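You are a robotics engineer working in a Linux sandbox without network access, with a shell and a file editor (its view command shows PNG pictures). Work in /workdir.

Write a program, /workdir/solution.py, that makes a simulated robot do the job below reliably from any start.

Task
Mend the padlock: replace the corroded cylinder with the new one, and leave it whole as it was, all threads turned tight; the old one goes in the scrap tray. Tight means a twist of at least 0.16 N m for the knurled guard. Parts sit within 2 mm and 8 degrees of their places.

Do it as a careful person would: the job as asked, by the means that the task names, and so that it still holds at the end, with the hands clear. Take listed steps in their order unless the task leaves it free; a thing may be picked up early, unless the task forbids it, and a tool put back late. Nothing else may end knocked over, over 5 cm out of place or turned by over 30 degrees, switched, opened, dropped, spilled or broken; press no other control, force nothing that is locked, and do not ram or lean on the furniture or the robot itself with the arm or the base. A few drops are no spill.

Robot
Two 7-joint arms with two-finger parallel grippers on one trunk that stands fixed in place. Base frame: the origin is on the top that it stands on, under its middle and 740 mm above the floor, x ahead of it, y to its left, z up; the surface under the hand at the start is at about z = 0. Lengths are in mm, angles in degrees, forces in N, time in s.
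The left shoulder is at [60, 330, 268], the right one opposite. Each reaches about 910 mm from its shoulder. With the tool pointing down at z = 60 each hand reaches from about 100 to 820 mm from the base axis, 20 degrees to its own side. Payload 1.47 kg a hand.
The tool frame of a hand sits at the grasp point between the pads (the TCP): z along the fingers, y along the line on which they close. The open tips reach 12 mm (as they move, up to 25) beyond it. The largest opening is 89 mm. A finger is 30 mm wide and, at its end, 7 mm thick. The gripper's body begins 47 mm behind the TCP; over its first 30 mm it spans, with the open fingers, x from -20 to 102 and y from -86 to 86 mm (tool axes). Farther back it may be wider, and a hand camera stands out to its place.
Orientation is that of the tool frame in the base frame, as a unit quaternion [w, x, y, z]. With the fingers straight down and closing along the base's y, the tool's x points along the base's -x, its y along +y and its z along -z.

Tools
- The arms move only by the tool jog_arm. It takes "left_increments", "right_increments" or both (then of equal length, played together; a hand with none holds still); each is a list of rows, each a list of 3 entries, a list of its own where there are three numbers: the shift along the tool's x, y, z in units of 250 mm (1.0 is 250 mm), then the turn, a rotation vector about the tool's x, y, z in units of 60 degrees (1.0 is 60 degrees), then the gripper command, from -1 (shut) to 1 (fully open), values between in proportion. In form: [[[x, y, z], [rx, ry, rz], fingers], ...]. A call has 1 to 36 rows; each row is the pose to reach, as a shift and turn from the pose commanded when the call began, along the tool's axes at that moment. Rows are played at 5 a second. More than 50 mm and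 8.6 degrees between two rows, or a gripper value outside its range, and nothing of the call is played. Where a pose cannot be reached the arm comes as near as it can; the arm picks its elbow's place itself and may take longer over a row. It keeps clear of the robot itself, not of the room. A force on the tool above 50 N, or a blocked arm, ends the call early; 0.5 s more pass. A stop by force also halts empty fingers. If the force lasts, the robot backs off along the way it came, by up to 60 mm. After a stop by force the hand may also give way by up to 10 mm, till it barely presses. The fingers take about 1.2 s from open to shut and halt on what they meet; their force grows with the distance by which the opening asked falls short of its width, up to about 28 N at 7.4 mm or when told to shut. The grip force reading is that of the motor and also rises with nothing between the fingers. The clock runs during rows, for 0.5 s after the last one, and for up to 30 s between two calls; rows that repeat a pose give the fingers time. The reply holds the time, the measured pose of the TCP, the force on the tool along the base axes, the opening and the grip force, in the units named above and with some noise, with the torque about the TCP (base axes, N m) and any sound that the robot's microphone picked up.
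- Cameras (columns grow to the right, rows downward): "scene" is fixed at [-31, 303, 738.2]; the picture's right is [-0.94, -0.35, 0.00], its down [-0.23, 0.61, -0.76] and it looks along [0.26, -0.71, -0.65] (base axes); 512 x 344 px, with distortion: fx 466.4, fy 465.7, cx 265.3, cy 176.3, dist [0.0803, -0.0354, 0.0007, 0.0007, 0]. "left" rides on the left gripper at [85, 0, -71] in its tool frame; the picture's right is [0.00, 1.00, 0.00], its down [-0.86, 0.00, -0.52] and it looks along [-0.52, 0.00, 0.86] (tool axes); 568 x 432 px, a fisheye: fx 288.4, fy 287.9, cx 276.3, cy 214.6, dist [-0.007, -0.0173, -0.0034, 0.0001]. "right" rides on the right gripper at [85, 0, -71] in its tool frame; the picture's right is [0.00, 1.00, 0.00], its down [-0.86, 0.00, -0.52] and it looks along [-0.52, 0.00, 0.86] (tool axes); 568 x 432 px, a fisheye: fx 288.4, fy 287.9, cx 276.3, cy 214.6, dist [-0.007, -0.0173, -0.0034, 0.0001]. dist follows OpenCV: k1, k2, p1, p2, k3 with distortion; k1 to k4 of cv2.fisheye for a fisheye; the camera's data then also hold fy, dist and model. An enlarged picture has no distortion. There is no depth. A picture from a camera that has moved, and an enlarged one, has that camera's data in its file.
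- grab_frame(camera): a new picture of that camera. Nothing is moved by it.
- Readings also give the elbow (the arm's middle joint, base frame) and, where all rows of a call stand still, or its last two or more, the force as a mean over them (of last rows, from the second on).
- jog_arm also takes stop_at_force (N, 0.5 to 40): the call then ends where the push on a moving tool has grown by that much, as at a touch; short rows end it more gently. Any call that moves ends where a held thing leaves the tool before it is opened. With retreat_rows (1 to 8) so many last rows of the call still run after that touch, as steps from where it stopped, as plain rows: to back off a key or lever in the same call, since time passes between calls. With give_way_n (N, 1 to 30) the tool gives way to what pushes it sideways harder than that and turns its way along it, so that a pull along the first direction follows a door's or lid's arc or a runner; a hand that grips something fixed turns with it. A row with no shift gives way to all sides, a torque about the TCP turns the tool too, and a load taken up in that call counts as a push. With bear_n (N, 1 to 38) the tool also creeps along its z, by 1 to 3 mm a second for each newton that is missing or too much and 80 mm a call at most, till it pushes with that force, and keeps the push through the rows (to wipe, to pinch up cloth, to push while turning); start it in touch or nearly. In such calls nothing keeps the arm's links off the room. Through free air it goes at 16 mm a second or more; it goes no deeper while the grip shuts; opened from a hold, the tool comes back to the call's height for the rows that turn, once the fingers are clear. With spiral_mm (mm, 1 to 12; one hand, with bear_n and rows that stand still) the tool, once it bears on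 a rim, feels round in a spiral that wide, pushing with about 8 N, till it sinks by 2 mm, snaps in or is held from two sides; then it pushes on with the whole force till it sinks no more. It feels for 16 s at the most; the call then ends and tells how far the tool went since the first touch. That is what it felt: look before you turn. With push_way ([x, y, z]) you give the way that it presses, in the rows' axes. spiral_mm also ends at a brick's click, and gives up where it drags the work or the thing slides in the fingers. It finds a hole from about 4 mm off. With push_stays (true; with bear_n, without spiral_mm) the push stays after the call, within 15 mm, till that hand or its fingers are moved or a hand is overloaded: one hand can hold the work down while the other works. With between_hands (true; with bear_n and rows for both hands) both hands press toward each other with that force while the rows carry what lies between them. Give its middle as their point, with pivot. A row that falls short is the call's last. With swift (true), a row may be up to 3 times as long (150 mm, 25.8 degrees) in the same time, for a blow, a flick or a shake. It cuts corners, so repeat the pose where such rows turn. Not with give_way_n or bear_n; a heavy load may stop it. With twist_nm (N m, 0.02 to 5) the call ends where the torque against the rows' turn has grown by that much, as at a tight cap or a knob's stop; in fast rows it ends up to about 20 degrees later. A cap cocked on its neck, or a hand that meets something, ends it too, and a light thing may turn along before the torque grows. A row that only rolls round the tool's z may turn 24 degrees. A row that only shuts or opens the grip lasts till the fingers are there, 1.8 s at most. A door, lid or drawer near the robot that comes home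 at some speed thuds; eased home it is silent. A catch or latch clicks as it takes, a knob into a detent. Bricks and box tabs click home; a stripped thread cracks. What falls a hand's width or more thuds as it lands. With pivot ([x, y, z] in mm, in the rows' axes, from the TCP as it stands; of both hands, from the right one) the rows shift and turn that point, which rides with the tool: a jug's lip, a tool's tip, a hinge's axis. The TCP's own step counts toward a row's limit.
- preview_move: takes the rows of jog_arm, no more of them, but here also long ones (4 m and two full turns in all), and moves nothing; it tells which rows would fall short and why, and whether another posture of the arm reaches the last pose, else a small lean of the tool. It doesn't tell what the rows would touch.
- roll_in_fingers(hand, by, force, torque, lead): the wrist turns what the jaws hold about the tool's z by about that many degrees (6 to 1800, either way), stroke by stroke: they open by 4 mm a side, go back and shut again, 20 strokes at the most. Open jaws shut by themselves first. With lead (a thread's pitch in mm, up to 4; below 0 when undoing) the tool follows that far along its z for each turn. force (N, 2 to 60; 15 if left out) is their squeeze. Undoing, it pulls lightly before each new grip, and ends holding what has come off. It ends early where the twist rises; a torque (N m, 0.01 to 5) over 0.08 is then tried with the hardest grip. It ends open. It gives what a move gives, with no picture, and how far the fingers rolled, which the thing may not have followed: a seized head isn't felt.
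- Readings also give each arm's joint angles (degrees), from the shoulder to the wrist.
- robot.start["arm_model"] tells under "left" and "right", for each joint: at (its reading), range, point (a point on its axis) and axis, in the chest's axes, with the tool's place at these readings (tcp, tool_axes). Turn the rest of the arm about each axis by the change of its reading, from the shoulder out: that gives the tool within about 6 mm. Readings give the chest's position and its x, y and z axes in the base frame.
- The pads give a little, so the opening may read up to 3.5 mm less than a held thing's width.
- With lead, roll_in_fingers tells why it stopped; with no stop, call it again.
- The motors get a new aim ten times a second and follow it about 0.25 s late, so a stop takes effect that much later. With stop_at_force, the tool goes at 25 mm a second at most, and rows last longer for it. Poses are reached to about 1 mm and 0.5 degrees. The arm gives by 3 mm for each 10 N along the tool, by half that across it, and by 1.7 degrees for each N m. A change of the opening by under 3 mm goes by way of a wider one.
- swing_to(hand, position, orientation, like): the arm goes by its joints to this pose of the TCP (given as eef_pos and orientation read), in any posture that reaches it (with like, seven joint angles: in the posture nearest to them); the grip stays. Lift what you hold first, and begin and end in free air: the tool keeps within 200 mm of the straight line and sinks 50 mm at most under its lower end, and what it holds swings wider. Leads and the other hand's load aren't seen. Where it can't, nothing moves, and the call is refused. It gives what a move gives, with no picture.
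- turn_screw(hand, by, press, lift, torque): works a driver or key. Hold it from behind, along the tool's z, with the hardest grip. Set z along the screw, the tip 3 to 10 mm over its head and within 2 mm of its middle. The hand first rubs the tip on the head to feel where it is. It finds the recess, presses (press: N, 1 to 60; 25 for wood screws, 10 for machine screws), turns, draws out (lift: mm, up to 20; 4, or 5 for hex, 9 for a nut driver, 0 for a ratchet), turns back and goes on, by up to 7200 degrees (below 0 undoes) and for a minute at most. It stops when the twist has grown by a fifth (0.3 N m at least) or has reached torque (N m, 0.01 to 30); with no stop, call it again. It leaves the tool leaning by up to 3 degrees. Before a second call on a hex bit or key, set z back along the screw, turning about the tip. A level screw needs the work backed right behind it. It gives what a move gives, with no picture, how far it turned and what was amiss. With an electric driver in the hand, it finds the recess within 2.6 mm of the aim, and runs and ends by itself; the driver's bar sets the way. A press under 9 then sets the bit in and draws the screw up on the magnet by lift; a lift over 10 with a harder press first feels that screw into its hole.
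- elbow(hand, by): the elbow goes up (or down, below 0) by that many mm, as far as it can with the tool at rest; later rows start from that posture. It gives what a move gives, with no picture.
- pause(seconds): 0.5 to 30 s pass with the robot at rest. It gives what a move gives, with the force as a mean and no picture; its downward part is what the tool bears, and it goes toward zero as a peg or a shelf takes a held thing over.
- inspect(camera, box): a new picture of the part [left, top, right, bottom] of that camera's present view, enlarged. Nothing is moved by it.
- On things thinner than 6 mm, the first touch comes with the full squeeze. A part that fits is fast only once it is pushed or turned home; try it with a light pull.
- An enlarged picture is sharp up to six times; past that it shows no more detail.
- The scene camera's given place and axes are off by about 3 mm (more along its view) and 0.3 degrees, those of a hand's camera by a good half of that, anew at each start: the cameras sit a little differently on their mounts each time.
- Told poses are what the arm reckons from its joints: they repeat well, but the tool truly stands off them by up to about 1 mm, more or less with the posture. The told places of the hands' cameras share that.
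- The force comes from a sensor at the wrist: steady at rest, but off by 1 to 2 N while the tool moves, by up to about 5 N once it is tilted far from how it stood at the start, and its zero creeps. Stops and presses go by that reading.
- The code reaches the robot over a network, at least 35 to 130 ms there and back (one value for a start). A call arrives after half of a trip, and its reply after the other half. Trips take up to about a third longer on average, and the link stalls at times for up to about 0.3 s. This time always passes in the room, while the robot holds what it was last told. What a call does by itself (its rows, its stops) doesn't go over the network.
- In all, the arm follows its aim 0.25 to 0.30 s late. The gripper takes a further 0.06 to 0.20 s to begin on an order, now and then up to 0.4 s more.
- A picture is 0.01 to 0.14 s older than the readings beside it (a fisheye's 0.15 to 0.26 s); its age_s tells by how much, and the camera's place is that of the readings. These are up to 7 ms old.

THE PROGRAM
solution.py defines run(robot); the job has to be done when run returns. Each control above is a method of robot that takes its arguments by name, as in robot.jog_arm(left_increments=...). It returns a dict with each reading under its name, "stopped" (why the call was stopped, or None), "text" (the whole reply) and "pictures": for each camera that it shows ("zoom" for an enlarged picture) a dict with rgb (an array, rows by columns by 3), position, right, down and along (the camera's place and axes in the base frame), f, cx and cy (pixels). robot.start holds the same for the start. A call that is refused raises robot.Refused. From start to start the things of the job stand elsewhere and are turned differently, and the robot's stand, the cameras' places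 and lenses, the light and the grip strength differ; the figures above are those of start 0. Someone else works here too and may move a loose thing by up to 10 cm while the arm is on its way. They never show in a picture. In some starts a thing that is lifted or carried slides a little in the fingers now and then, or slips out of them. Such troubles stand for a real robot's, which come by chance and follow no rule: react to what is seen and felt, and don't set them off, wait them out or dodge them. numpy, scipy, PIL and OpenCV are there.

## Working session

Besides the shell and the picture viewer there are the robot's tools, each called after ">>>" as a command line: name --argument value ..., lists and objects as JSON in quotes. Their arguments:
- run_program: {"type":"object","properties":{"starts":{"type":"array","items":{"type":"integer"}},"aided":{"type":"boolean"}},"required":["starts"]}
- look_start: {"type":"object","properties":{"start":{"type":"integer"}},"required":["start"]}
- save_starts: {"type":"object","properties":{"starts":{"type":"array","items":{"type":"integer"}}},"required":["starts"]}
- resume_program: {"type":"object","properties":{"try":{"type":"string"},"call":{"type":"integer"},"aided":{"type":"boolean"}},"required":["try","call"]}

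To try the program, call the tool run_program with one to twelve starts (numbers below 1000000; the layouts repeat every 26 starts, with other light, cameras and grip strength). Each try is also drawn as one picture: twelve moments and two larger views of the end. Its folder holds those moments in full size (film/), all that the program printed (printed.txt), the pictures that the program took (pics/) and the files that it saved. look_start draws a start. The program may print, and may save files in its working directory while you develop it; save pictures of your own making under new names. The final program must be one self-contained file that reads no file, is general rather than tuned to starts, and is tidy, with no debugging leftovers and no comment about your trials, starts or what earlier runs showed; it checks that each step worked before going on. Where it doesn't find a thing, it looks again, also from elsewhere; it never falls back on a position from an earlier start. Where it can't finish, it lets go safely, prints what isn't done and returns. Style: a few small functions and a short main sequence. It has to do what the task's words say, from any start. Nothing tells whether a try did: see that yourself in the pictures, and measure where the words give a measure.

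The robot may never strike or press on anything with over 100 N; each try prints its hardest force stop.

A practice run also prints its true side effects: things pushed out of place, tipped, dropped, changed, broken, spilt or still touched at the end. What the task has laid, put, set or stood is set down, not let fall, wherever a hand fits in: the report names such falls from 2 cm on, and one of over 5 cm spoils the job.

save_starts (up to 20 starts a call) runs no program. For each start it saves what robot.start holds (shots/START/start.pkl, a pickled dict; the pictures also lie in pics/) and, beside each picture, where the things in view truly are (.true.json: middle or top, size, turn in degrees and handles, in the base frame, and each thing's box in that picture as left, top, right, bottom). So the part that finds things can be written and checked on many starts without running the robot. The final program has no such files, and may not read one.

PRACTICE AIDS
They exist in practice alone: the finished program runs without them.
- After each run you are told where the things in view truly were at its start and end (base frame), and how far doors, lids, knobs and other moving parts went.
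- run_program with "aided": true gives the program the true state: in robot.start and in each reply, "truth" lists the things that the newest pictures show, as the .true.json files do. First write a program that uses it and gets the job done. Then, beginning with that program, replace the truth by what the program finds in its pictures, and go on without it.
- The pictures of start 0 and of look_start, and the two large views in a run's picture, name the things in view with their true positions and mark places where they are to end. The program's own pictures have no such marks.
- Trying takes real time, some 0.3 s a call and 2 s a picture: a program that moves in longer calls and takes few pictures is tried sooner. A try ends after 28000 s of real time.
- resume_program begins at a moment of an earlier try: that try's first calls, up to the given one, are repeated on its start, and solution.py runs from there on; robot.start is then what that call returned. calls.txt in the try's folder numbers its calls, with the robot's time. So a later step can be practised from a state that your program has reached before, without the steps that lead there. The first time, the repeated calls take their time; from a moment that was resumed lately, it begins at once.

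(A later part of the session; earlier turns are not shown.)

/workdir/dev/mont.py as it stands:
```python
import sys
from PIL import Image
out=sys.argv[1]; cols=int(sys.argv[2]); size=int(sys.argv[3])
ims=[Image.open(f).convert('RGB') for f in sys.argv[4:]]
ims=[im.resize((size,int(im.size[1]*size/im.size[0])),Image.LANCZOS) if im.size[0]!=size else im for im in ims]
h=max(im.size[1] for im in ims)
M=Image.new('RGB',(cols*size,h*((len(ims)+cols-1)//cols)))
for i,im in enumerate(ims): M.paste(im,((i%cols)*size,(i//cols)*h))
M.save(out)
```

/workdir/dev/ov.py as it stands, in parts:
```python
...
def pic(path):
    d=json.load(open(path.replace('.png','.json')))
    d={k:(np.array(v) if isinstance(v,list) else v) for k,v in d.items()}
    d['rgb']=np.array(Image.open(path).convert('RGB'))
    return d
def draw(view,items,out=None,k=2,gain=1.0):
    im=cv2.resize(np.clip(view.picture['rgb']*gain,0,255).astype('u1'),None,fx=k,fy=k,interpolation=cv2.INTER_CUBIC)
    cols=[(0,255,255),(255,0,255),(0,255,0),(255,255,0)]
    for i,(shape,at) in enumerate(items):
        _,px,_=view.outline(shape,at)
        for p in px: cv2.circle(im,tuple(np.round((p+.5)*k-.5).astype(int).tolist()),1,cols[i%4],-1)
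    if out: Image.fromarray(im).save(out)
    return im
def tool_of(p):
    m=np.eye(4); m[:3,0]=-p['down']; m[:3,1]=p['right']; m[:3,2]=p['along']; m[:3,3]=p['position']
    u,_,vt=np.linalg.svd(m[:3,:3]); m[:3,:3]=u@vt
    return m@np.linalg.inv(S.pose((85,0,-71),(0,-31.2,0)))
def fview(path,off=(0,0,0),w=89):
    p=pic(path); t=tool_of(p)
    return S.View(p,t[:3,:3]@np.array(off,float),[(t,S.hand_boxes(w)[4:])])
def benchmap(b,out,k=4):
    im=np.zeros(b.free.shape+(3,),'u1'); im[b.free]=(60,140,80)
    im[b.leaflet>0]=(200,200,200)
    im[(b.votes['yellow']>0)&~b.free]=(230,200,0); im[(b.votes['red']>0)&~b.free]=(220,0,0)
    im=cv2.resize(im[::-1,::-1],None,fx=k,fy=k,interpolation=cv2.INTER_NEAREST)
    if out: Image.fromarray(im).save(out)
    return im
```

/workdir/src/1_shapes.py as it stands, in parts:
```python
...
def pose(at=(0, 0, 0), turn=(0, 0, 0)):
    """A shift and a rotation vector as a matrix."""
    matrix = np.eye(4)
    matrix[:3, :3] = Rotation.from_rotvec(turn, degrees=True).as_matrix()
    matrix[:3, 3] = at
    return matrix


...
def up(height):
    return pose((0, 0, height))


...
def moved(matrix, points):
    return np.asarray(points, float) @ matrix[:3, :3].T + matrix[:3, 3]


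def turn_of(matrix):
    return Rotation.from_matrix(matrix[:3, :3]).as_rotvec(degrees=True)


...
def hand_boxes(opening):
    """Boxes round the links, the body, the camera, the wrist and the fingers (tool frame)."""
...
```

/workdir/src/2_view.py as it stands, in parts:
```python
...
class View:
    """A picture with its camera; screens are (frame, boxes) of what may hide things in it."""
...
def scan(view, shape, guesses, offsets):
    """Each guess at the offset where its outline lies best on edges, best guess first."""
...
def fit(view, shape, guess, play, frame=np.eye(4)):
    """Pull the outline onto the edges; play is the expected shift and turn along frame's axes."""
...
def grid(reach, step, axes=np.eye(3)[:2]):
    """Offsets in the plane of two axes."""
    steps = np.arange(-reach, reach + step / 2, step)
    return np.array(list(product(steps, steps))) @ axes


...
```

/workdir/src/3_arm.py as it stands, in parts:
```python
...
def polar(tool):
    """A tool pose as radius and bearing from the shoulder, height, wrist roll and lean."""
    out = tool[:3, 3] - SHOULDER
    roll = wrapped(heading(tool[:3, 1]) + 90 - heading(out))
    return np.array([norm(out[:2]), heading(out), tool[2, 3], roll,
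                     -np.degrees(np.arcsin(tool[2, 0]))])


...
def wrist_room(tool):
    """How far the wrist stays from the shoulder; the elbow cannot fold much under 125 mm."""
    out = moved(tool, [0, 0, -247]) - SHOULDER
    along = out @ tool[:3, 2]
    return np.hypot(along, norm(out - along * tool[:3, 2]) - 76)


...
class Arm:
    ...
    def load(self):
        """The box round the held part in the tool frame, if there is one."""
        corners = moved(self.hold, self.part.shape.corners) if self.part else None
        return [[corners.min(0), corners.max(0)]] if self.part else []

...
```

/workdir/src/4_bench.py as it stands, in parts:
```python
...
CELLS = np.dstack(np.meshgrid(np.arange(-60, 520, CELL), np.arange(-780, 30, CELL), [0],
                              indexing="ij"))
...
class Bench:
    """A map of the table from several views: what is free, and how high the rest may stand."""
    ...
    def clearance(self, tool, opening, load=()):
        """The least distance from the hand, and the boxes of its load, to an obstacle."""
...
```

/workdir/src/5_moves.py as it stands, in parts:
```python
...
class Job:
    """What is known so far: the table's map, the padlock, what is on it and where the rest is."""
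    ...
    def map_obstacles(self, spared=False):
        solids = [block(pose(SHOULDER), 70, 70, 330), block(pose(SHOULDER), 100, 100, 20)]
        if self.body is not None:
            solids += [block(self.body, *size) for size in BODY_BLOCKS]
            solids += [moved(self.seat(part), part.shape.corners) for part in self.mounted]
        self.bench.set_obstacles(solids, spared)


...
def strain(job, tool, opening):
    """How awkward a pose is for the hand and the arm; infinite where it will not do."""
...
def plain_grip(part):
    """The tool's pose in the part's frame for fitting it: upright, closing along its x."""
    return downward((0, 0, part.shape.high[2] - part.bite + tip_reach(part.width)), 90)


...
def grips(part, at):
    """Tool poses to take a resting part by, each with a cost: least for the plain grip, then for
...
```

```bash
cd /workdir && cat > dev/lay.py <<'E'
import json,numpy as np
def layout(s):
    th={}
    for c in ('scene','left','right'):
        for t in json.load(open(f'/workdir/shots/{s}/pics/000_{c}.true.json'))['things']:
            th[t['name']]=t
    return th
if __name__=='__main__':
  for s in range(26):
    th=layout(s); out=[]
    for k in ('weather cover','new cylinder','scrap tray','leaflet'):
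        t=th.get(k)
        if t:
            p=t.get('centre',t.get('top')); out.append(f"{k[:3]} {p[0]:.0f},{p[1]:.0f} y{t['yaw']:.0f}"+(f" r{np.hypot(p[0]-60,p[1]+330):.0f}" if k[0] in 'ns' else ''))
        else: out.append(k[:3]+' -')
    print(s,' | '.join(out))
E
python3 dev/lay.py; cat runs/016_start11/printed.txt | cut -c1-200 | head -150
```

```text
0 wea 198,-260 y-90 | new 110,-165 y-114 r172 | scr 285,-407 y-94 r238 | lea 467,-247 y-88
1 wea 198,-360 y-90 | new 282,-289 y122 r226 | scr 147,-499 y-130 r190 | lea 447,200 y-90
2 wea 198,-360 y-90 | new 57,-208 y-29 r122 | scr 177,-533 y-78 r234 | lea 447,200 y-90
3 wea 198,-360 y-90 | new 268,-243 y19 r225 | scr 184,-529 y-100 r234 | lea 447,200 y-90
4 wea 198,-260 y-90 | new 150,-71 y-16 r274 | scr 310,-261 y94 r259 | lea 447,300 y-90
5 wea 198,-360 y-90 | new 181,-126 y67 r237 | scr 246,-528 y-89 r272 | lea 447,200 y-90
6 wea 198,-360 y-90 | new 189,-211 y160 r176 | scr - | lea 447,200 y-90
7 wea 198,-360 y-90 | new 161,-261 y-104 r122 | scr 242,-552 y-96 r287 | lea 421,-262 y-85
8 wea 198,-310 y-90 | new 250,-301 y-63 r192 | scr 184,-505 y-94 r214 | lea 407,-208 y-82
9 wea 198,-360 y-90 | new 116,-222 y-11 r122 | scr 122,-482 y-118 r164 | lea 431,-380 y-90
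10 wea 198,-260 y-90 | new 86,-199 y83 r134 | scr 217,-464 y-102 r206 | lea 430,-167 y-82
11 wea 198,-260 y-90 | new 108,-243 y16 r99 | scr 254,-433 y-114 r220 | lea 447,300 y-90
12 wea 198,-360 y-90 | new 295,-245 y-149 r250 | scr - | lea 447,200 y-90
13 wea 198,-260 y-90 | new 214,-385 y29 r164 | scr 105,-142 y-126 r193 | lea 447,300 y-90
14 wea 198,-410 y-90 | new 131,-181 y-105 r165 | scr 111,-573 y-101 r248 | lea 447,150 y-90
15 wea 198,-360 y-90 | new 145,-204 y101 r152 | scr 199,-533 y-57 r246 | lea 417,-359 y-87
16 wea 198,-360 y-90 | new 289,-358 y-104 r231 | scr 106,-480 y-113 r157 | lea 459,-302 y-99
17 wea 198,-360 y-90 | new 225,-284 y136 r171 | scr 126,-489 y-115 r172 | lea 415,-277 y-85
18 wea 198,-360 y-90 | new 237,-248 y-129 r195 | scr - | lea 447,200 y-90
19 wea 198,-260 y-90 | new 63,-205 y80 r125 | scr 192,-436 y-103 r169 | lea 382,-163 y-86
20 wea 198,-310 y-90 | new 145,-212 y-15 r145 | scr 190,-490 y-130 r206 | lea 447,250 y-90
21 wea 198,-310 y-90 | new 254,-408 y-113 r209 | scr 164,-484 y-116 r186 | lea 447,250 y-90
22 wea 198,-360 y-90 | new 312,-322 y61 r252 | scr - | lea 478,-381 y-82
23 wea 198,-360 y-90 | new 277,-224 y112 r242 | scr 126,-542 y-97 r222 | lea 447,200 y-90
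24 wea 198,-410 y-90 | new 159,-235 y-28 r137 | scr 213,-611 y-99 r320 | lea 435,-326 y-100
25 wea 198,-360 y-90 | new 196,-261 y51 r153 | scr 222,-537 y-97 r263 | lea 447,200 y-90
8 camera [-0.5  1.2 -0.4] 0.95
22 see weather cover [ 197.7 -265.9  108.9][  0.2  -0.2 -90.1] 0.49 251 flipped 0.35 343
26 see weather cover [ 400.6 -396.   109.1][  0.   -0.  -78.1] 0.18 252 flipped 0.18 344
29 see weather cover [ 403.2 -404.2  109.5][  0.   -0.  -78.1] 0.2 252 flipped 0.16 344
48 see weather cover [ 198.2 -260.   109.3][ -0.1   0.1 -90.2] 0.83 251 flipped 0.57 343
52 see weather cover [ 197.7 -259.8  109.2][  0.3  -0.3 -90.1] 0.85 251 flipped 0.52 343
59 grasp weather cover [ 197.8 -259.8  122. ][-0.1 -0.1 -0.1]v 64.0 64.0 [-0.1 -0.1  0.2]
64 hold weather cover [ 0.1 -0.3 13.1][ 0.6  0.1 90.2]v change [-0.3  0.3 -0.3][ 0.5  0.2 -0.1] 0.82 64.0
64 option -21.61 [ 204.2 -108.2   30.3][-0.2  0.4 57. ]v [264.6  57.   30.3   0.1   0.4] 190.64 True
78 hold weather cover [ 0.3  0.4 17.3][-0.4 -0.3 90.2]v change [ 0.8  0.1 -4.2][-0.8 -0.3 -0.1] 0.83 64.0
83 hold weather cover [ 0.4  0.5 17.3][-0.3 -0.3 90. ]v change [0.1 0.1 0. ][0.  0.  0.2] 0.81 64.0
83 set down weather cover [ 205.  -108.    17.2][ -0.7   0.1 -33.1] True -0.06
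101 see knurled guard [ 198.4 -259.8  113.4][ -0.2   0.2 -90.3] 0.78 170 flipped 0.52 206
105 see knurled guard [ 199.  -258.9  113.4][ -0.3  -0.1 -90.3] 0.65 170 flipped 0.5 206
110 see knurled guard [ 197.  -259.4  112.3][ -0.   -0.7 -90. ] 0.88 170 flipped 0.51 206
118 undo 0.33 [ 197.9 -259.9  129.8][ 0.1  0.1 40.2]v [-2.5 -4.1  1.3] -0.04 33.6
127 undo 0.67 [ 197.9 -260.2  130. ][-0.2  0.1 39.7]v [-4.5 -5.6  2. ] -0.05 33.9
136 undo 1.0 [ 198.8 -259.8  131.2][-0.2  0.7 39.3]v [-9.  -9.9  5.1] -0.06 33.6
146 undo 1.33 [ 198.9 -259.   131.1][-0.   0.1 39.9]v [ -8.  -11.6   4.2] -0.03 33.9
155 undo 1.67 [ 199.  -259.3  131.4][-0.1  0.4 40. ]v [ -7.9 -10.7   2.5] -0.05 33.6
164 undo 2.0 [ 198.7 -259.5  131.7][ 0.1  0.2 39.8]v [ -9.3 -11.3   4. ] -0.04 33.6
174 undo 2.33 [ 198.7 -259.   132. ][-0.4  0.5 39.8]v [ -7.7 -13.8   4.4] -0.06 33.6
183 undo 2.67 [ 199.2 -259.   132.4][-0.1 -0.  39.8]v [ -7.2 -11.3   4.3] -0.04 33.6
192 undo 3.0 [ 198.4 -259.6  133.2][-0.1  0.2 39.6]v [-10.2 -15.7   5.1] -0.05 33.6
203 undo 3.33 [ 198.5 -259.5  133.7][ 0.1  0.4 39.6]v [-12.1 -14.8   7.8] -0.06 33.6
212 undo 3.67 [ 198.5 -259.5  133. ][ 0.1  0.5 39.7]v [-10.1 -15.5   5.1] -0.06 33.3
221 undo 4.0 [ 198.7 -259.6  134.7][ 0.  -0.  39.6]v [-12.7 -17.8   8.6] -0.04 33.6
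231 undo 4.33 [ 198.7 -259.8  132.7][ 0.1  0.6 39.4]v [-11.7 -15.4   2.1] -0.06 33.3
232 pull 0.2 1.49
234 pull 1.3 -1.02
235 pull 1.4 -3.81
245 undo 4.67 [ 198.2 -259.9  135.3][-0.2  0.1 39.6]v [ -9.2 -12.7   6.1] -0.04 33.9
246 pull 0.1 6.04
247 pull 0.1 3.61
249 pull 0.2 1.17
250 pull 0.3 -0.95
251 pull 0.4 -0.87
252 pull 0.8 -4.41
262 undo 5.0 [ 198.7 -260.   136.8][ 0.2  0.1 39.7]v [ -9.8 -12.3   8.6] -0.01 33.3
264 pull 0.0 6.14
265 pull 0.0 3.12
266 pull 0.0 2.94
267 pull 0.1 0.55
269 pull 0.1 -1.89
270 pull 0.2 -4.32
280 undo 5.33 [ 198.1 -259.9  136.8][ 0.1  0.2 39.6]v [ -9.7 -11.8   6.6] -0.03 33.9
281 pull 0.0 4.89
282 pull 0.0 4.87
284 pull 0.0 2.34
285 pull 0.1 0.05
286 pull 0.9 -1.21
287 pull 1.0 -1.07
289 pull 2.1 -1.37
290 pull 5.0 0.11
294 hold knurled guard [ 1.7  0.3 19.7][ 0.2  0.2 90. ]v change [ 0.3  1.7 -1.8][ 0.3 -0.   0. ] 0.85 33.9
294 option -20.7 [  83.5 -109.5   31.2][-0.2  0.2 83.8]v [221.7  83.9  31.2  -0.1   0.3] 147.2 True
305 hold knurled guard [ 2.1  0.8 19.9][ 0.2  0.1 89.7]v change [ 0.5  0.4 -0.3][-0.1  0.1  0.3] 0.87 33.6
310 hold knurled guard [ 3.4  1.  19.1][ 1.5  1.3 89.7]v change [0.2 1.3 0.8][1.6 0.  0. ] 0.72 33.6
310 set down knurled guard [  85.  -106.1   12.9][ 1.5  0.  -5.7] True 0.95
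336 see scrap tray [ 253.5 -432.7   15.1][-0.  -0.  65.7] 0.84 577 flipped 0.33 335
341 see corroded cylinder [ 198.1 -259.8  103.6][  0.1  -0.1 -89.3] 0.76 92 flipped 0.84 56
349 grasp corroded cylinder [ 197.4 -259.2  134.7][ 0.1  0.  -0.2]v 19.8 19.96 [-0.1 -0.3  0.5]
353 hold corroded cylinder [-0.4  0.1 31.9][ 0.1 -0.1 89.9]v change [ 0.1 -1.2 -0.9][-0.   0.2  0. ] 0.77 19.8
353 option 0.0 [ 253.9 -432.9   53. ][ -0.  -0. -28.]v [219.5 -27.9  53.   -0.   -0. ] 146.85 True
357 see scrap tray [ 253.6 -432.7   15.2][-0.1 -0.1 65.6] 0.76 519 flipped 0.23 310
357 hold corroded cylinder [-0.4  0.  32.3][ 0.3 -0.3 89.4]v change [-0.1 -0.  -0.3][0.  0.3 0.5] 0.79 19.8
363 hold corroded cylinder [-0.4  0.2 31.4][ 0.3 -0.2 89.5]v change [ 0.2 -0.   0.9][ 0.1 -0.1 -0.2] 0.79 19.8
363 set down corroded cylinder [ 253.7 -432.8   21.1][   0.5   -0.1 -117.6] True -0.0
365 see corroded cylinder [ 254.4 -433.1   21.2][   0.     0.1 -117.4] 0.86 137 flipped 0.95 101
365 see scrap tray [ 253.7 -432.7   15.5][-0.1 -0.1 65.6] 0.82 513 flipped 0.24 308
379 see new cylinder [ 107.7 -242.4   16.6][-0.1  0.  16.2] 0.9 138 flipped 0.96 102
381 option 29.41 [ 101.5 -234.5   33.9][-33.5  16.1 125.2]v [104.1  66.5  33.9  62.2  30. ] 127.75 False
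381 option 32.18 [ 101.5 -234.5   33.9][-13.4 -28.  -50. ]v [ 104.1   66.5   33.9 -117.8  -30. ] 127.75 False
381 option 38.0 [ 102.9 -225.7   28.5][105.4 -79.   60.8] [ 112.7   67.7   28.5 -141.4  -60. ] 275.14 False
Once more: there is no pose that the arm can reach.
400 see new cylinder [ 108.  -242.3   16.5][-0.1  0.  15.8] 0.91 137 flipped 0.96 101
402 option 29.15 [ 101.9 -234.4   33.8][-33.4  16.2 124.8]v [104.3  66.3  33.8  62.   30. ] 128.17 False
402 option 31.95 [ 101.9 -234.4   33.8][-13.5 -27.9 -50.4]v [ 104.3   66.3   33.8 -118.   -30. ] 128.17 False
402 option 39.08 [ 103.3 -225.7   28.5][105.  -79.4  60.6] [ 112.9   67.5   28.5 -141.6  -60. ] 275.53 True
411 see new cylinder [ 106.3 -241.4   17.1][-0.   0.  14.9] 0.94 136 flipped 0.95 100
419 grasp new cylinder [ 101.9 -224.6   28.4][103.9 -80.3  59.9] 19.8 19.98 [-0.1  0.3  0.4]
420 hold new cylinder [-1.7  1.1 21.2][-90.3  91.1 -52.1] change [-1.1 -0.1 -0.7][-0.   0.1  0.1] 0.86 19.8
420 option -12.43 [237.6  -2.   29.1][138.6 -38.6  79.9] [373.   61.6  29.1 -92.7 -59.9] 381.96 True
424 stop: stopped in row 2 (right hand): the arm was blocked (arm near the robot's body); the commanded pose is now the measured one
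424 short [ 101.9 -224.2   85.3][104.2 -80.7  59.3] [237.6  -2.   74.1][138.6 -38.6  79.9] stopped in row 2 (right hand): the arm was blocked (arm near the robot's body); the commanded pose is now the
Once more: the arm did not get to its goal.
426 option -12.43 [237.6  -2.   29.1][138.6 -38.6  79.9] [373.   61.6  29.1 -92.7 -59.9] 381.96 True
432 hold new cylinder [ 0.5  0.3 19.8][-91.   91.  -51.3] change [0.8 0.1 2.6][-0.6 -0.6 -0.1] 0.67 19.8
438 hold new cylinder [-1.7  0.3 21.6][-90.1  90.9 -52. ] change [-0.1 -0.4 -2.8][0.8 0.4 0.2] 0.9 19.8
438 set down new cylinder [252.6 -11.2  16.1][ 0.4  0.3 59.6] True -0.91
458 see new cylinder [253.8 -10.9  17. ][-0.   0.1 60.2] 0.89 133 flipped 0.94 97
460 option 10.17 [252.8 -10.8  36.9][-0.  -0.  82.7]v [372.9  58.9  36.9  23.8  -0. ] 297.37 True
463 see new cylinder [254.  -10.7  17. ][-0.   0.1 58.9] 0.85 138 flipped 0.91 102
473 grasp new cylinder [253.6 -10.2  37.3][ 0.2 -0.1 82. ]v 14.7 14.94 [-0.1  0.2  0.2]
474 hold new cylinder [-0.3  1.7 19.9][ 0.3 -0.4 21.1]v change [ 0.5 -0.6  0.5][0.4 0.2 2. ] 0.84 14.7
474 option -17.52 [155.3  13.6  36.9][ 0.1 -0.3 29.3]v [356.6  74.5  36.9 -45.2  -0.3] 280.0 True
486 hold new cylinder [-1.   0.7 20.5][ 0.1  0.3 20.4]v change [-1.   0.7 -0.7][-0.  -0.7  0.8] 0.82 14.7
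491 hold new cylinder [-1.4  1.  20.6][ 0.   0.4 20.5]v change [-0.3 -0.4 -0.1][-0.1 -0.1 -0.2] 0.81 14.7
491 set down new cylinder [155.2  12.1  16.6][ 0.3 -0.8  8.5] True -0.56
511 see new cylinder [156.1  13.1  16.7][ 0.1 -0.1  6.3] 0.82 130 flipped 0.9 93
513 option 0.0 [156.   13.1  40.7][-0.  -0.1 96.3]v [356.3  74.4  40.7  21.9  -0.1] 280.6 True
516 see new cylinder [156.4  12.9  16.9][ 0.1 -0.   7.8] 0.85 137 flipped 0.96 101
525 grasp new cylinder [156.1  12.9  40.3][-0.3 -0.1 98. ]v 19.8 19.96 [-0.3  0.3  0. ]
526 hold new cylinder [ 0.2  0.8 23.2][ 0.8 -0.6 90.2]v change [0.8 0.2 0.2][ 0.   0.7 -0. ] 0.83 19.8
532 body [ 197.5 -259.5   99.2][  0.  -0. -90.] 0.76
532 hold new cylinder [ 0.3 -0.1 23.9][ 0.1 -0.9 89.5]v change [-0.9  0.1 -0.7][-0.6 -0.3  0.7] 0.63 19.8
534 hold new cylinder [-0.5 -0.3 24.9][-0.1 -0.3 90.4]v change [-0.2 -0.8 -1. ][ 0.2 -0.5 -0.8] 0.83 19.8
543 mount new cylinder [0.1 0.1 5.3] [-0.2 -0.3  0.7]
550 pressed new cylinder 0.12 [-0.5 -0.2  0.7]
554 see new cylinder [ 198.4 -259.5  103.7][ -0.   -0.1 -90.4] 0.8 92 flipped 0.73 56
571 see knurled guard [  84.6 -107.7   11.5][ 0.1 -0.1 13.9] 0.67 170 flipped 0.46 206
572 option 0.0 [  84.6 -107.7   29.4][  0.   -0.1 103.9]v [223.6  83.7  29.4  20.2  -0.1] 147.46 True
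576 see knurled guard [  84.8 -105.9   13.4][ 0.  -0.  15.2] 0.8 170 flipped 0.61 206
585 grasp knurled guard [  84.9 -105.2   31.4][ -0.1   0.5 105.2]v 33.6 33.57 [-0.3  0.1  0.5]
586 hold knurled guard [-0.6  1.4 18.9][ 1.1  1.  89.5]v change [ 1.4 -0.1 -0.9][1.  0.4 0.5] 0.8 33.6
592 body [ 197.4 -259.3   99.5][  0.1  -0.  -90. ] 0.64
592 hold knurled guard [-2.5 -0.1 19.4][ 0.7  1.1 90. ]v change [-1.5 -1.9 -0.4][-0.2 -0.3 -0.5] 0.83 33.6
594 hold knurled guard [-2.3 -0.2 19.2][ 0.9  1.4 90. ]v change [-0.1  0.2  0.2][ 0.3 -0.1 -0.1] 0.93 33.6
599 mount knurled guard [ 0.7 -0.1  5.3] [0.2 0.2 0.8]
608 do 5.67 [ 198.1 -260.2  135.1][ -0.   -0.7 -40.3]v [ 4.4 -3.9 -0.1] 0.04 33.6
617 do 5.33 [ 198.1 -260.3  135.1][  0.    0.  -40.2]v [ 3.5 -5.8  0.5] 0.03 33.9
626 do 5.0 [ 197.3 -260.1  135.1][  0.2  -0.1 -40.2]v [ 6.1 -6.4  0.8] 0.02 33.6
637 do 4.67 [ 197.  -259.4  134.5][  0.4   0.4 -40.1]v [ 4.2 -5.   2.6] 0.03 33.6
648 do 4.33 [ 196.9 -259.3  133.4][  0.2  -0.1 -40.2]v [ 2.7 -7.   0.1] 0.0 33.9
657 do 4.0 [ 197.6 -259.8  134.1][ -0.1  -0.2 -40.1]v [ 5.6 -6.7  0.5] 0.02 33.6
669 do 3.67 [ 196.6 -259.1  133.6][  0.2   0.2 -39.9]v [ 3.  -7.9  0.8] -0.01 33.6
678 do 3.33 [ 196.8 -259.3  132.9][  0.1  -0.2 -39.7]v [ 6.3 -6.3  0.5] 0.05 33.3
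688 do 3.0 [ 197.  -259.4  132.7][  0.2  -0.4 -40.1]v [ 6.1 -6.3  0. ] 0.03 33.9
698 do 2.67 [ 196.3 -259.1  132.5][  0.2   0.  -39.9]v [ 4.  -5.7  0.5] 0.01 33.3
708 do 2.33 [ 197.  -259.6  131.4][  0.2  -0.4 -39.9]v [ 2.7 -7.3 -0.2] -0.02 33.9
718 do 2.0 [ 197.2 -259.4  132.6][ -0.   -0.2 -40.1]v [ 4.5 -9.4  1.5] 0.02 33.6
730 do 1.67 [ 196.5 -258.6  130.9][  0.4  -0.1 -39.7]v [ 4.6 -5.   0.6] 0.03 33.6
738 stop: stopped in row 4 (right hand): the torque grew by the amount asked; the commanded pose is now the measured one
738 do 1.33 [ 198.6 -259.1  131.4][ 0.1  0.2 26.8]v [ 1.1 -1.1  0.3] -0.01 33.6
743 tighten [ 198.9 -259.2  129. ][ 0.1  0.2 19.2]v [ 0.2 -0.6  0.2] 0.07
744 tighten [ 198.9 -259.2  129. ][ 0.1  0.2 17.9]v [-0.1 -0.1  0.2] 0.05
745 tighten [ 198.9 -259.2  129. ][ 0.1  0.2 17.1]v [-0.4 -0.4  0.1] 0.09
747 tighten [ 198.9 -259.2  129. ][ 0.1  0.2 15.9]v [-0.3 -0.5  0.1] 0.09
748 tighten [ 198.9 -259.3  129. ][ 0.1  0.2 15.1]v [ 0.1 -0.2  0. ] 0.11
749 tighten [ 198.9 -259.3  129. ][ 0.1  0.2 14.3]v [-0.6  0.5  0.3] 0.09
750 tighten [ 198.9 -259.3  129. ][ 0.   0.2 13.1]v [-0.2 -0.2  0. ] 0.1
752 tighten [ 198.9 -259.3  129. ][ 0.1  0.2 12.3]v [-0.3 -0.4  0.1] 0.14
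753 tighten [ 198.9 -259.4  129. ][ 0.1  0.2 11. ]v [-0.5 -0.5  0.2] 0.13
754 tighten [ 198.9 -259.4  129. ][ 0.1  0.2 10.3]v [-2.6 -4.4  1.2] 0.13
756 tighten [ 198.9 -259.3  129. ][0.  0.1 9.1]v [-2.1 -3.7  1. ] 0.15
757 tighten [ 198.9 -259.4  129. ][0.1 0.1 8.3]v [-2.3 -3.3  1.1] 0.16
758 tighten [ 199.  -259.4  129. ][0.1 0.1 7.1]v [-0.3 -5.   0.4] 0.16
759 tighten [ 199.  -259.4  129. ][0.  0.1 6.2]v [ 0.9 -4.9  0.3] 0.2
760 tighten [ 199.  -259.4  129. ][-0.   0.1  5.2]v [ 0.4 -5.7  0.7] 0.19
762 tighten [ 198.9 -259.5  129.3][ 0.1 -0.   4.4]v [ 2.5 -3.8  0.1] 0.21
```

```bash
cd /workdir && ls runs/016_start11/pics | grep -v json | tr '\n' ' ' | cut -c1-1500; cat > dev/t6.py <<'E'
from ov import *
import glob,sys
np.set_printoptions(suppress=True,precision=1)
class R: start={'right_orientation':[0,1,0,0],'right_eef_pos':[0,0,0],'right_ft_force':[0,0,0],'right_ft_torque':[0,0,0],'right_grip_width':89,'stopped':None,'time_s':0}
def job(run,ks,off,body):
    fs=sorted(glob.glob(f'/workdir/runs/{run}/pics/*right.png'))
    j=S.Job(R); j.body=body; j.mounted=[]
    j.bench=S.Bench([fview(fs[k],off) for k in ks],j.body)
    return j
def table(j,part,at,n=12,key=None):
    b=j.bench
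    j.map_obstacles(S.norm(S.CELLS[...,:2]-at[:2,3],axis=2)<29)
    rows=[]
    for c,t in S.grips(part,at):
        pts=S.moved(np.linalg.inv(t),b.obstacles); bx=S.hand_boxes(40)[:,:,None]
        g=np.sqrt((np.maximum(np.maximum(bx[:,0]-pts,pts-bx[:,1]),0)**2).sum(2)); k=np.unravel_index(g.argmin(),g.shape)
        rows.append((round(min(b.clearance(S.up(z)@t,40) for z in (0,25)),1),round(c,1),S.polar(t),round(S.wrist_room(t)),int(k[0]),b.obstacles[k[1]],round(S.strain(j,t,40),1)))
    for r in sorted(rows,key=key)[:n]: print(*r)
if __name__=='__main__':
    fs=sorted(glob.glob('/workdir/runs/016_start11/pics/*right.png'))
    print([(k,f[-13:-10]) for k,f in enumerate(fs)])
E
cd dev && python3 t6.py
```

```text
000_left.png 000_right.png 000_scene.png 005_right.png 008_zoom.png 012_right.png 015_right.png 019_right.png 022_zoom.png 026_zoom.png 029_zoom.png 033_right.png 036_right.png 040_right.png 043_right.png 047_zoom.png 051_zoom.png 061_zoom.png 065_zoom.png 069_zoom.png 075_right.png 078_right.png 082_right.png 087_zoom.png 091_zoom.png 096_zoom.png 205_zoom.png 208_zoom.png 212_zoom.png 217_right.png 220_right.png 223_right.png 226_right.png 230_right.png 233_right.png 236_zoom.png 240_zoom.png 250_zoom.png 253_zoom.png 254_zoom.png 257_zoom.png 261_zoom.png 262_zoom.png 265_right.png 268_right.png 271_right.png 274_zoom.png 298_right.png 301_right.png 304_right.png 307_zoom.png 325_zoom.png 331_zoom.png 338_zoom.png 341_zoom.png 346_right.png 349_right.png 353_right.png 357_zoom.png 361_zoom.png 371_zoom.png 374_zoom.png 377_zoom.png 383_right.png 386_right.png 389_right.png 393_zoom.png 397_zoom.png 407_zoom.png 410_zoom.png 411_zoom.png 413_zoom.png 430_zoom.png 433_right.png 436_right.png 439_right.png 443_zoom.png 447_zoom.png 457_zoom.png 461_zoom.png 462_zoom.png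 464_zoom.png 563_zoom.png 566_right.png 569_right.png 572_right.png 576_zoom.png 581_zoom.png 590_zoom.png 593_zoom.png 594_zoom.png 596_zoom.png 614_zoom.png 
[(0, '000'), (1, '005'), (2, '012'), (3, '015'), (4, '019'), (5, '033'), (6, '036'), (7, '040'), (8, '043'), (9, '075'), (10, '078'), (11, '082'), (12, '217'), (13, '220'), (14, '223'), (15, '226'), (16, '230'), (17, '233'), (18, '265'), (19, '268'), (20, '271'), (21, '298'), (22, '301'), (23, '304'), (24, '346'), (25, '349'), (26, '353'), (27, '383'), (28, '386'), (29, '389'), (30, '433'), (31, '436'), (32, '439'), (33, '566'), (34, '569'), (35, '572')]
```

```bash
cd /workdir/dev && cat > t7.py <<'E'
from t6 import *
body=S.pose((197.7,-259.8,100),(0,0,-90))
j=job('016_start11',(18,19,20),(-.5,1.2,-.4),body)
table(j,S.NEW,S.pose((108,-242.4,17),(0,0,16)),14,key=lambda r:abs(r[2][3])+abs(r[2][4]-22))
a=benchmap(j.bench,None,3)
j=job('016_start11',(24,25,26),(-.5,1.2,-.4),body)
print()
table(j,S.NEW,S.pose((253.8,-10.9,17),(0,0,60)),5,key=lambda r:r[1])
b=benchmap(j.bench,None,3)
Image.fromarray(np.vstack([a,b])).save('a.png')
E
python3 t7.py
```

```text
0.0 13.7 [106.9  62.7  35.5  20.8  22. ] 128 0 [ 172.7 -218.8   56.6] inf
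0.0 13.7 [107.2  60.2  35.5 -21.7  22. ] 128 0 [ 172.7 -263.5   56.6] inf
0.0 12.5 [104.7  62.3  36.3  21.2  15. ] 96 0 [ 172.7 -218.8   56.6] inf
0.0 15.0 [109.2  63.2  34.3  20.3  30. ] 164 0 [ 172.7 -218.8   56.6] inf
0.0 12.5 [105.   60.7  36.3 -22.2  15. ] 96 1 [ 179.7 -237.3  100. ] inf
0.0 15.0 [109.5  59.7  34.3 -21.2  30. ] 164 0 [ 172.7 -248.6   66. ] inf
4.2 13.7 [105.4  64.1  35.5  41.9  22. ] 116 2 [  96. -120.   36.] 22.5
0.0 13.7 [105.3  58.4  35.5 -42.4  22. ] 115 1 [ 177.7 -227.8   92. ] inf
0.0 10.0 [99.9 61.2 37.  22.3  0. ] 29 4 [  25.  -326.1  252.4] inf
0.0 10.0 [100.3  61.8  37.  -23.3  -0. ] 29 3 [  87.2 -295.   194.1] inf
0.0 15.0 [107.2  65.   34.3  41.   30. ] 150 2 [  78. -120.   36.] inf
0.0 15.0 [107.2  57.5  34.3 -41.5  30. ] 150 0 [ 172.7 -285.9   66. ] inf
0.0 12.5 [103.6  63.3  36.3  42.7  15. ] 86 4 [  25.  -295.   271.8] inf
0.0 12.5 [103.6  59.2  36.3 -43.2  15. ] 86 1 [ 179.7 -274.8  100. ] inf

4.0 0 [373.3  58.7  41.   91.3  -0. ] 298 9 [252.  24.  36.] 20.3
4.0 10.0 [373.4  58.7  37.   91.3  -0. ] 298 9 [252.  24.  36.] 20.3
0.0 10.0 [373.5  58.7  37.  113.8  -0. ] 298 8 [246.  18.  36.] inf
0.0 10.0 [373.   58.6  37.  158.9  -0. ] 297 9 [240.  18.  36.] inf
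3.1 10.0 [ 373.3   58.7   37.  -178.7    0. ] 298 8 [240.  18.  36.] inf
```

View /workdir/dev/a.png

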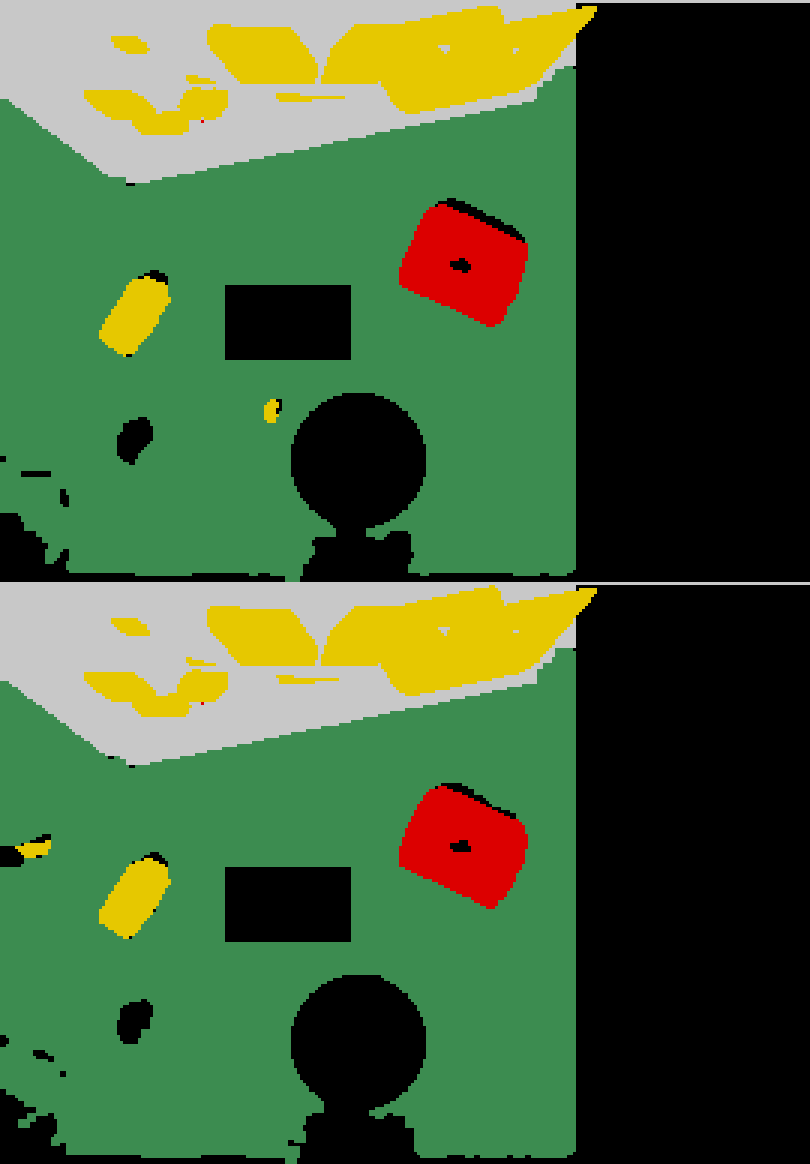

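```bash
cd /workdir && for r in runs/016_start{3,6,11}; do echo $r; grep -E "pressed|body|Once" $r/printed.txt | cut -c1-150; awk '/ hold /{ if ($(NF-1)<0.72) print }' $r/printed.txt | cut -c1-200; done; grep -n "zoom\|inspect" runs/016_start3/calls.txt | sed -n '1,200p' | awk '{print $1,$2,$3,$4}' | tr '\n' ';' | cut -c1-1500
```

```text
runs/016_start3
363 body [ 197.2 -360.    98.8][  0.1  -0.  -89.9] 0.75
380 pressed new cylinder -0.38 [ 0.4 -0.1  0.4]
452 body [ 197.4 -360.5   99.7][ -0.   -0.  -89.9] 0.61
620 pressed knurled guard -0.18 [-0.3 -0.2  0.8]
654 body [ 197.5 -360.7  100.1][ -0.  -0. -91.] 0.44
675 pressed weather cover -0.48 [-0.4  0.1  1. ]
53 hold weather cover [ 0.3  0.6 13.7][-1.9 -1.  90.5]v change [ 0.4  0.9 -0.8][-0.  -0.1  0.1] 0.69 64.0
313 hold new cylinder [ 3.9  0.9 18.4][-2.5 -2.2 87.6]v change [1.  4.3 5.6][-2.9  0.1  2.4] 0.55 19.9
328 hold new cylinder [-1.2  0.  24.2][ 0.5  0.3 88.9]v change [-1.1 -4.8 -6.1][ 3.5  0.3 -1.3] 0.66 19.9
650 hold weather cover [-0.3  0.4 19. ][  0.9  -1.1 -90. ]v change [-0.4  0.1 -5.7][1.2 0.2 0. ] 0.7 64.0
runs/016_start6
368 body [ 197.3 -359.5   99.1][  0.1  -0.  -89.2] 0.77
383 pressed new cylinder -0.08 [-0.9  0.2  0.5]
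418 body [ 197.4 -359.9   99.7][ -0.   -0.  -89.3] 0.67
583 pressed knurled guard 0.32 [-1.1  0.2  0.7]
617 body [ 197.5 -359.4   99.9][  0.   -0.  -90.6] 0.39
640 pressed weather cover -0.28 [-1.1  0.3  0.9]
617 hold weather cover [-0.4 -0.5 12.9][-1.2 -1.6 90.1]v change [ 0.2  0.1 -0. ][-2.2  0.2 -0.3] 0.71 63.9
runs/016_start11
Once more: there is no pose that the arm can reach.
424 stop: stopped in row 2 (right hand): the arm was blocked (arm near the robot's body); the commanded pose is now the measured one
424 short [ 101.9 -224.2   85.3][104.2 -80.7  59.3] [237.6  -2.   74.1][138.6 -38.6  79.9] stopped in row 2 (right hand): the arm was blocked (arm nea
Once more: the arm did not get to its goal.
532 body [ 197.5 -259.5   99.2][  0.  -0. -90.] 0.76
550 pressed new cylinder 0.12 [-0.5 -0.2  0.7]
592 body [ 197.4 -259.3   99.5][  0.1  -0.  -90. ] 0.64
776 pressed knurled guard 0.42 [-0.1 -0.3  0.6]
817 body [ 197.2 -259.3   99.8][  0.   -0.  -90.5] 0.39
849 pressed weather cover -0.08 [-0.1  0.2  1.1]
432 hold new cylinder [ 0.5  0.3 19.8][-91.   91.  -51.3] change [0.8 0.1 2.6][-0.6 -0.6 -0.1] 0.67 19.8
532 hold new cylinder [ 0.3 -0.1 23.9][ 0.1 -0.9 89.5]v change [-0.9  0.1 -0.7][-0.6 -0.3  0.7] 0.63 19.8
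7:7 7.3 s inspect;19:19 20.5 s inspect;23:23 24.1 s inspect;34:34 37.6 s inspect;37:37 53.4 s inspect;40:40 58.2 s inspect;55:55 75.2 s inspect;59:59 78.9 s inspect;63:63 83.8 s inspect;127:127 210.5 s inspect;131:131 228.0 s inspect;134:134 232.7 s inspect;157:157 256.0 s inspect;161:161 260.9 s inspect;170:170 272.2 s inspect;173:173 277.8 s inspect;174:174 277.9 s inspect;177:177 282.9 s inspect;180:180 285.3 s inspect;181:181 285.4 s inspect;193:193 297.6 s inspect;197:197 304.0 s inspect;206:206 313.4 s inspect;210:210 328.2 s inspect;213:213 332.3 s inspect;227:227 348.7 s inspect;231:231 354.2 s inspect;236:236 360.2 s inspect;239:239 363.4 s inspect;240:240 363.5 s inspect;242:242 365.6 s inspect;258:258 384.2 s inspect;271:271 400.2 s inspect;274:274 402.7 s inspect;277:277 405.3 s inspect;280:280 407.9 s inspect;283:283 410.6 s inspect;286:286 413.5 s inspect;302:302 433.6 s inspect;306:306 438.8 s inspect;312:312 445.7 s inspect;316:316 452.2 s inspect;317:317 452.4 s inspect;319:319 454.5 s inspect;412:412 624.6 s inspect;424:424 636.3 s inspect;428:428 641.6 s inspect;435:435 649.9 s inspect;438:438 654.0 s inspect;439:439 654.1 s inspect;441:441 656.0 s inspect;458:458 679.6 s inspect;
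```

```bash
cd /workdir && ls runs/016_start3/pics/ | grep zoom.png | tr '\n' ' '; grep -n "camera" runs/016_start3/printed.txt; sed -n '/^29[0-9]/,/^36[0-9]/p' runs/016_start3/printed.txt | cut -c1-170 | head -24; cd runs/016_start3/pics; python3 /workdir/dev/mont.py /workdir/dev/a.png 4 400 $(ls *zoom.png | sed -n '21,28p')
```

```text
008_zoom.png 022_zoom.png 027_zoom.png 040_zoom.png 044_zoom.png 048_zoom.png 065_zoom.png 070_zoom.png 075_zoom.png 153_zoom.png 158_zoom.png 161_zoom.png 186_zoom.png 191_zoom.png 200_zoom.png 204_zoom.png 205_zoom.png 208_zoom.png 211_zoom.png 212_zoom.png 225_zoom.png 229_zoom.png 239_zoom.png 244_zoom.png 247_zoom.png 262_zoom.png 266_zoom.png 271_zoom.png 274_zoom.png 275_zoom.png 277_zoom.png 294_zoom.png 308_zoom.png 311_zoom.png 314_zoom.png 318_zoom.png 321_zoom.png 324_zoom.png 341_zoom.png 345_zoom.png 351_zoom.png 355_zoom.png 356_zoom.png 359_zoom.png 457_zoom.png 470_zoom.png 474_zoom.png 481_zoom.png 484_zoom.png 485_zoom.png 487_zoom.png 505_zoom.png 1:7 camera [-1.9 -0.5  0.5] 0.95
298 see new cylinder [ 269.1 -243.7   16.7][-0.1  0.1 19.6] 0.87 135 flipped 0.88 99
299 option 2.11 [ 269.1 -243.7   40.7][  0.    0.1 109.6]v [226.2  22.4  40.7  87.2   0. ] 151.84 True
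304 see new cylinder [ 270.  -242.5   17.2][-0.1 -0.  19.5] 0.91 137 flipped 0.98 101
312 grasp new cylinder [ 269.9 -242.1   41.2][  0.3   0.3 109.5]v 19.9 19.96 [ 0.3 -0.3  0. ]
313 hold new cylinder [ 3.9  0.9 18.4][-2.5 -2.2 87.6]v change [1.  4.3 5.6][-2.9  0.1  2.4] 0.55 19.9
313 option -18.81 [ 296.  -441.1   35.2][ -0.7  -3.  -25.4]v [260.8 -25.2  35.2  -0.2  -3. ] 172.2 True
328 hold new cylinder [-1.2  0.  24.2][ 0.5  0.3 88.9]v change [-1.1 -4.8 -6.1][ 3.5  0.3 -1.3] 0.66 19.9
332 hold new cylinder [-2.1  0.2 24.6][ 0.6  0.3 90.5]v change [ 0.2 -0.9 -0.4][ 0.1  0.  -1.6] 0.78 19.9
332 set down new cylinder [ 295.7 -440.6   16.7][   2.6   -3.8 -116. ] True -0.76
349 see new cylinder [ 297.5 -442.6   16.2][   0.1    0.1 -116.1] 0.83 137 flipped 0.87 101
351 option 0.0 [ 297.5 -442.6   40.1][  0.1   0.  -26.1]v [262.9 -25.4  40.1  -0.8   0. ] 187.96 True
354 see new cylinder [ 296.9 -441.6   16.1][   0.1    0.  -116.1] 0.93 137 flipped 0.9 101
359 grasp new cylinder [ 296.9 -441.5   40. ][ -0.    0.1 -26.1]v 19.9 19.96 [ 0.3 -0.1  0.1]
360 hold new cylinder [-0.4  0.3 23.8][ 0.5  0.2 90.1]v change [ 0.3 -0.5  0. ][ 0.3  0.1 -0.1] 0.79 19.9
```

```bash
cd /workdir/dev && cat > t8.py <<'E'
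from ov import *
np.set_printoptions(suppress=True,precision=1)
ims=[]
off=np.array([-1.9,-.5,.5])
for f,guess in (('239',S.inv(S.plain_grip(S.NEW))),('244',S.pose((3.9,.9,18.4))@S.pose((0,0,-23.7))@S.inv(S.plain_grip(S.NEW))),('271',S.inv(S.plain_grip(S.NEW)))):
    p=pic(f'/workdir/runs/016_start3/pics/{f}_zoom.png')
    print({k:v for k,v in p.items() if k!='rgb'})
    ims.append(p['rgb'])
Image.fromarray(np.hstack([cv2.resize(i,(500,500)) for i in ims])).save('a.png')
E
python3 t8.py
```

```text
{'position': array([ 241.2, -161.2,  152.1]), 'right': array([ 0.9,  0.3, -0. ]), 'down': array([ 0.3, -0.8,  0.5]), 'along': array([ 0.2, -0.5, -0.9]), 'f': 1069.6, 'cx': 285.0, 'cy': 64.8, 'age_s': 0.252}
{'position': array([ 369.6, -475. ,  154.7]), 'right': array([-0.4, -0.9, -0. ]), 'down': array([-0.8,  0.4,  0.5]), 'along': array([-0.4,  0.2, -0.9]), 'f': 1002.4, 'cx': 276.8, 'cy': 69.8, 'age_s': 0.24}
{'position': array([ 372.6, -478.2,  152.1]), 'right': array([-0.4, -0.9, -0. ]), 'down': array([-0.8,  0.4,  0.5]), 'along': array([-0.5,  0.2, -0.9]), 'f': 1062.2, 'cx': 287.0, 'cy': 67.8, 'age_s': 0.223}
```

View /workdir/dev/a.png

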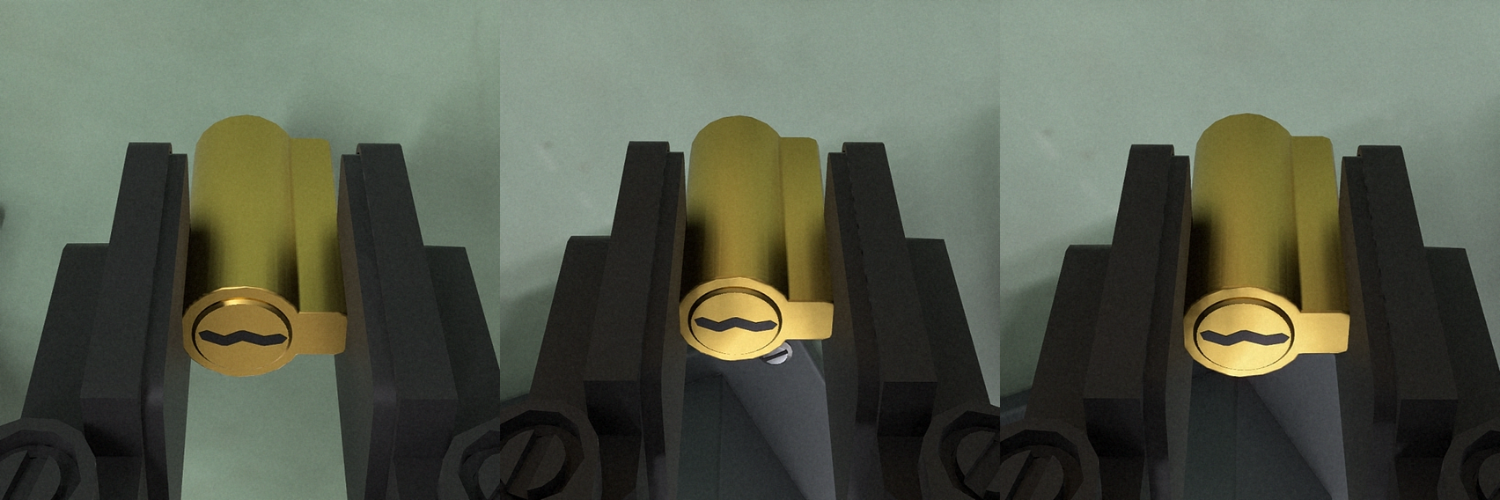

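```bash
cd /workdir/dev && cat > t8.py <<'E'
from ov import *
np.set_printoptions(suppress=True,precision=1)
ims=[]
off=np.array([-1.9,-.5,.5])
def zview(run,f,off,w):
    import glob
    p=pic(f'/workdir/runs/{run}/pics/{f}_zoom.png')
    t=tool_of(p)
    return S.View(p,t[:3,:3]@np.array(off,float),[(t,S.hand_boxes(w)[5:])]),t
for f in ('239','244','271'):
    v,t=zview('016_start3',f,off,19.9)
    print(t[:3,3])
    at=t@S.inv(S.plain_grip(S.NEW))
    a=S.fit(v,S.CYLINDER,at,S.HELD,t)
    guesses=[S.pose(at[:3, 3], tip * t[:3, 1]) @ S.pose(-at[:3, 3]) @ at for tip in range(-24, 25, 4)]
    sc=S.scan(v,S.CYLINDER,guesses,S.grid(14,.8,t[:3,[0,2]].T))
    print(f,'prior',(S.inv(t)@a.at)[:3,3],round(a.share,2))
    for g in sc[:6]:
        b=S.fit(v,S.CYLINDER,g,S.HELD,t); print('  ',(S.inv(t)@g)[:3,3],S.turn_of(S.inv(at)@g),'->',(S.inv(t)@b.at)[:3,3],S.turn_of(S.inv(at)@b.at),round(b.share,2))
    ims.append(draw(v,[(S.CYLINDER,at),(S.CYLINDER,a.at)],k=2)[200:950,300:900])
Image.fromarray(np.hstack(ims)).save('a.png')
E
python3 t8.py
```

```text
[ 269.4 -241.3   81. ]
239 prior [ 0.   0.5 22.5] 0.47
   [ 0.4  0.  22. ] [ 0.  0. -0.] -> [-1.4  0.9 23.7] [-0.3 -0.3  0.1] 0.72
   [ 1.2  0.  20.4] [-4.  0. -0.] -> [-0.9  0.9 23.2] [-0.6 -0.3  0.5] 0.65
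   [-1.2  0.  23.6] [ 4. -0. -0.] -> [-3.4  0.9 25.9] [ 2.6 -0.2  0.8] 0.69
   [-12.4   0.   34. ] [24. -0. -0.] -> [-12.3   0.1  33.9] [23.3 -0.4 -1.7] 0.36
   [-10.    0.   31.6] [20. -0. -0.] -> [-10.    0.4  31.5] [19.4 -0.6 -3.2] 0.41
   [ 2.8  0.  18. ] [-8.  0. -0.] -> [ 2.9  0.4 19.1] [-4.5 -0.5  1.4] 0.51
[ 296.3 -440.5   79.2]
244 prior [-1.4  0.8 23.8] 0.56
   [ 2.  -0.  19.6] [-4.  0. -0.] -> [ 1.9  0.6 19.6] [-2.  -0.4  1.8] 0.51
   [ 2.  -0.  20.4] [ 0.  0. -0.] -> [-0.5  0.9 22.7] [-0.6 -0.4  0.6] 0.57
   [-2.  -0.  24.4] [ 4.  0. -0.] -> [-3.4  0.9 25.8] [ 2.5 -0.1  1.3] 0.65
   [-11.6  -0.   33.2] [20. -0.  0.] -> [-10.7   0.3  32.3] [19.7 -0.7 -4.3] 0.38
   [-13.2  -0.   34.8] [24. -0.  0.] -> [-12.3   0.2  33.9] [23.3 -0.4 -1.9] 0.37
   [-0.4  0.  19.6] [-8.  0. -0.] -> [-1.1  0.7 21.2] [-5.5 -0.2  1.8] 0.44
[ 296.7 -440.9   80.6]
271 prior [-0.5  0.9 23.2] 0.73
   [ 2.   0.  20.4] [-0. -0.  0.] -> [ 0.3  0.9 22.3] [-0.  -0.2  0.7] 0.62
   [ 2.8  0.  18.8] [-4.  0.  0.] -> [ 2.4  0.6 19.6] [-1.4 -0.4  1.7] 0.44
   [ 1.2  0.  22. ] [ 4. -0.  0.] -> [-1.7  0.9 24.5] [2.5 0.  2.1] 0.7
   [-10.8   0.   33.2] [24. -0.  0.] -> [-10.8   0.1  32.8] [22.8 -0.5 -2.3] 0.4
   [-10.8   0.   30. ] [-8.  0. -0.] -> [-11.7   0.1  30.9] [-8.4  0.9 -2.1] 0.57
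   [-10.8   0.   32.4] [20. -0.  0.] -> [-11.    0.1  32.9] [20.8 -0.3 -1.6] 0.43
```

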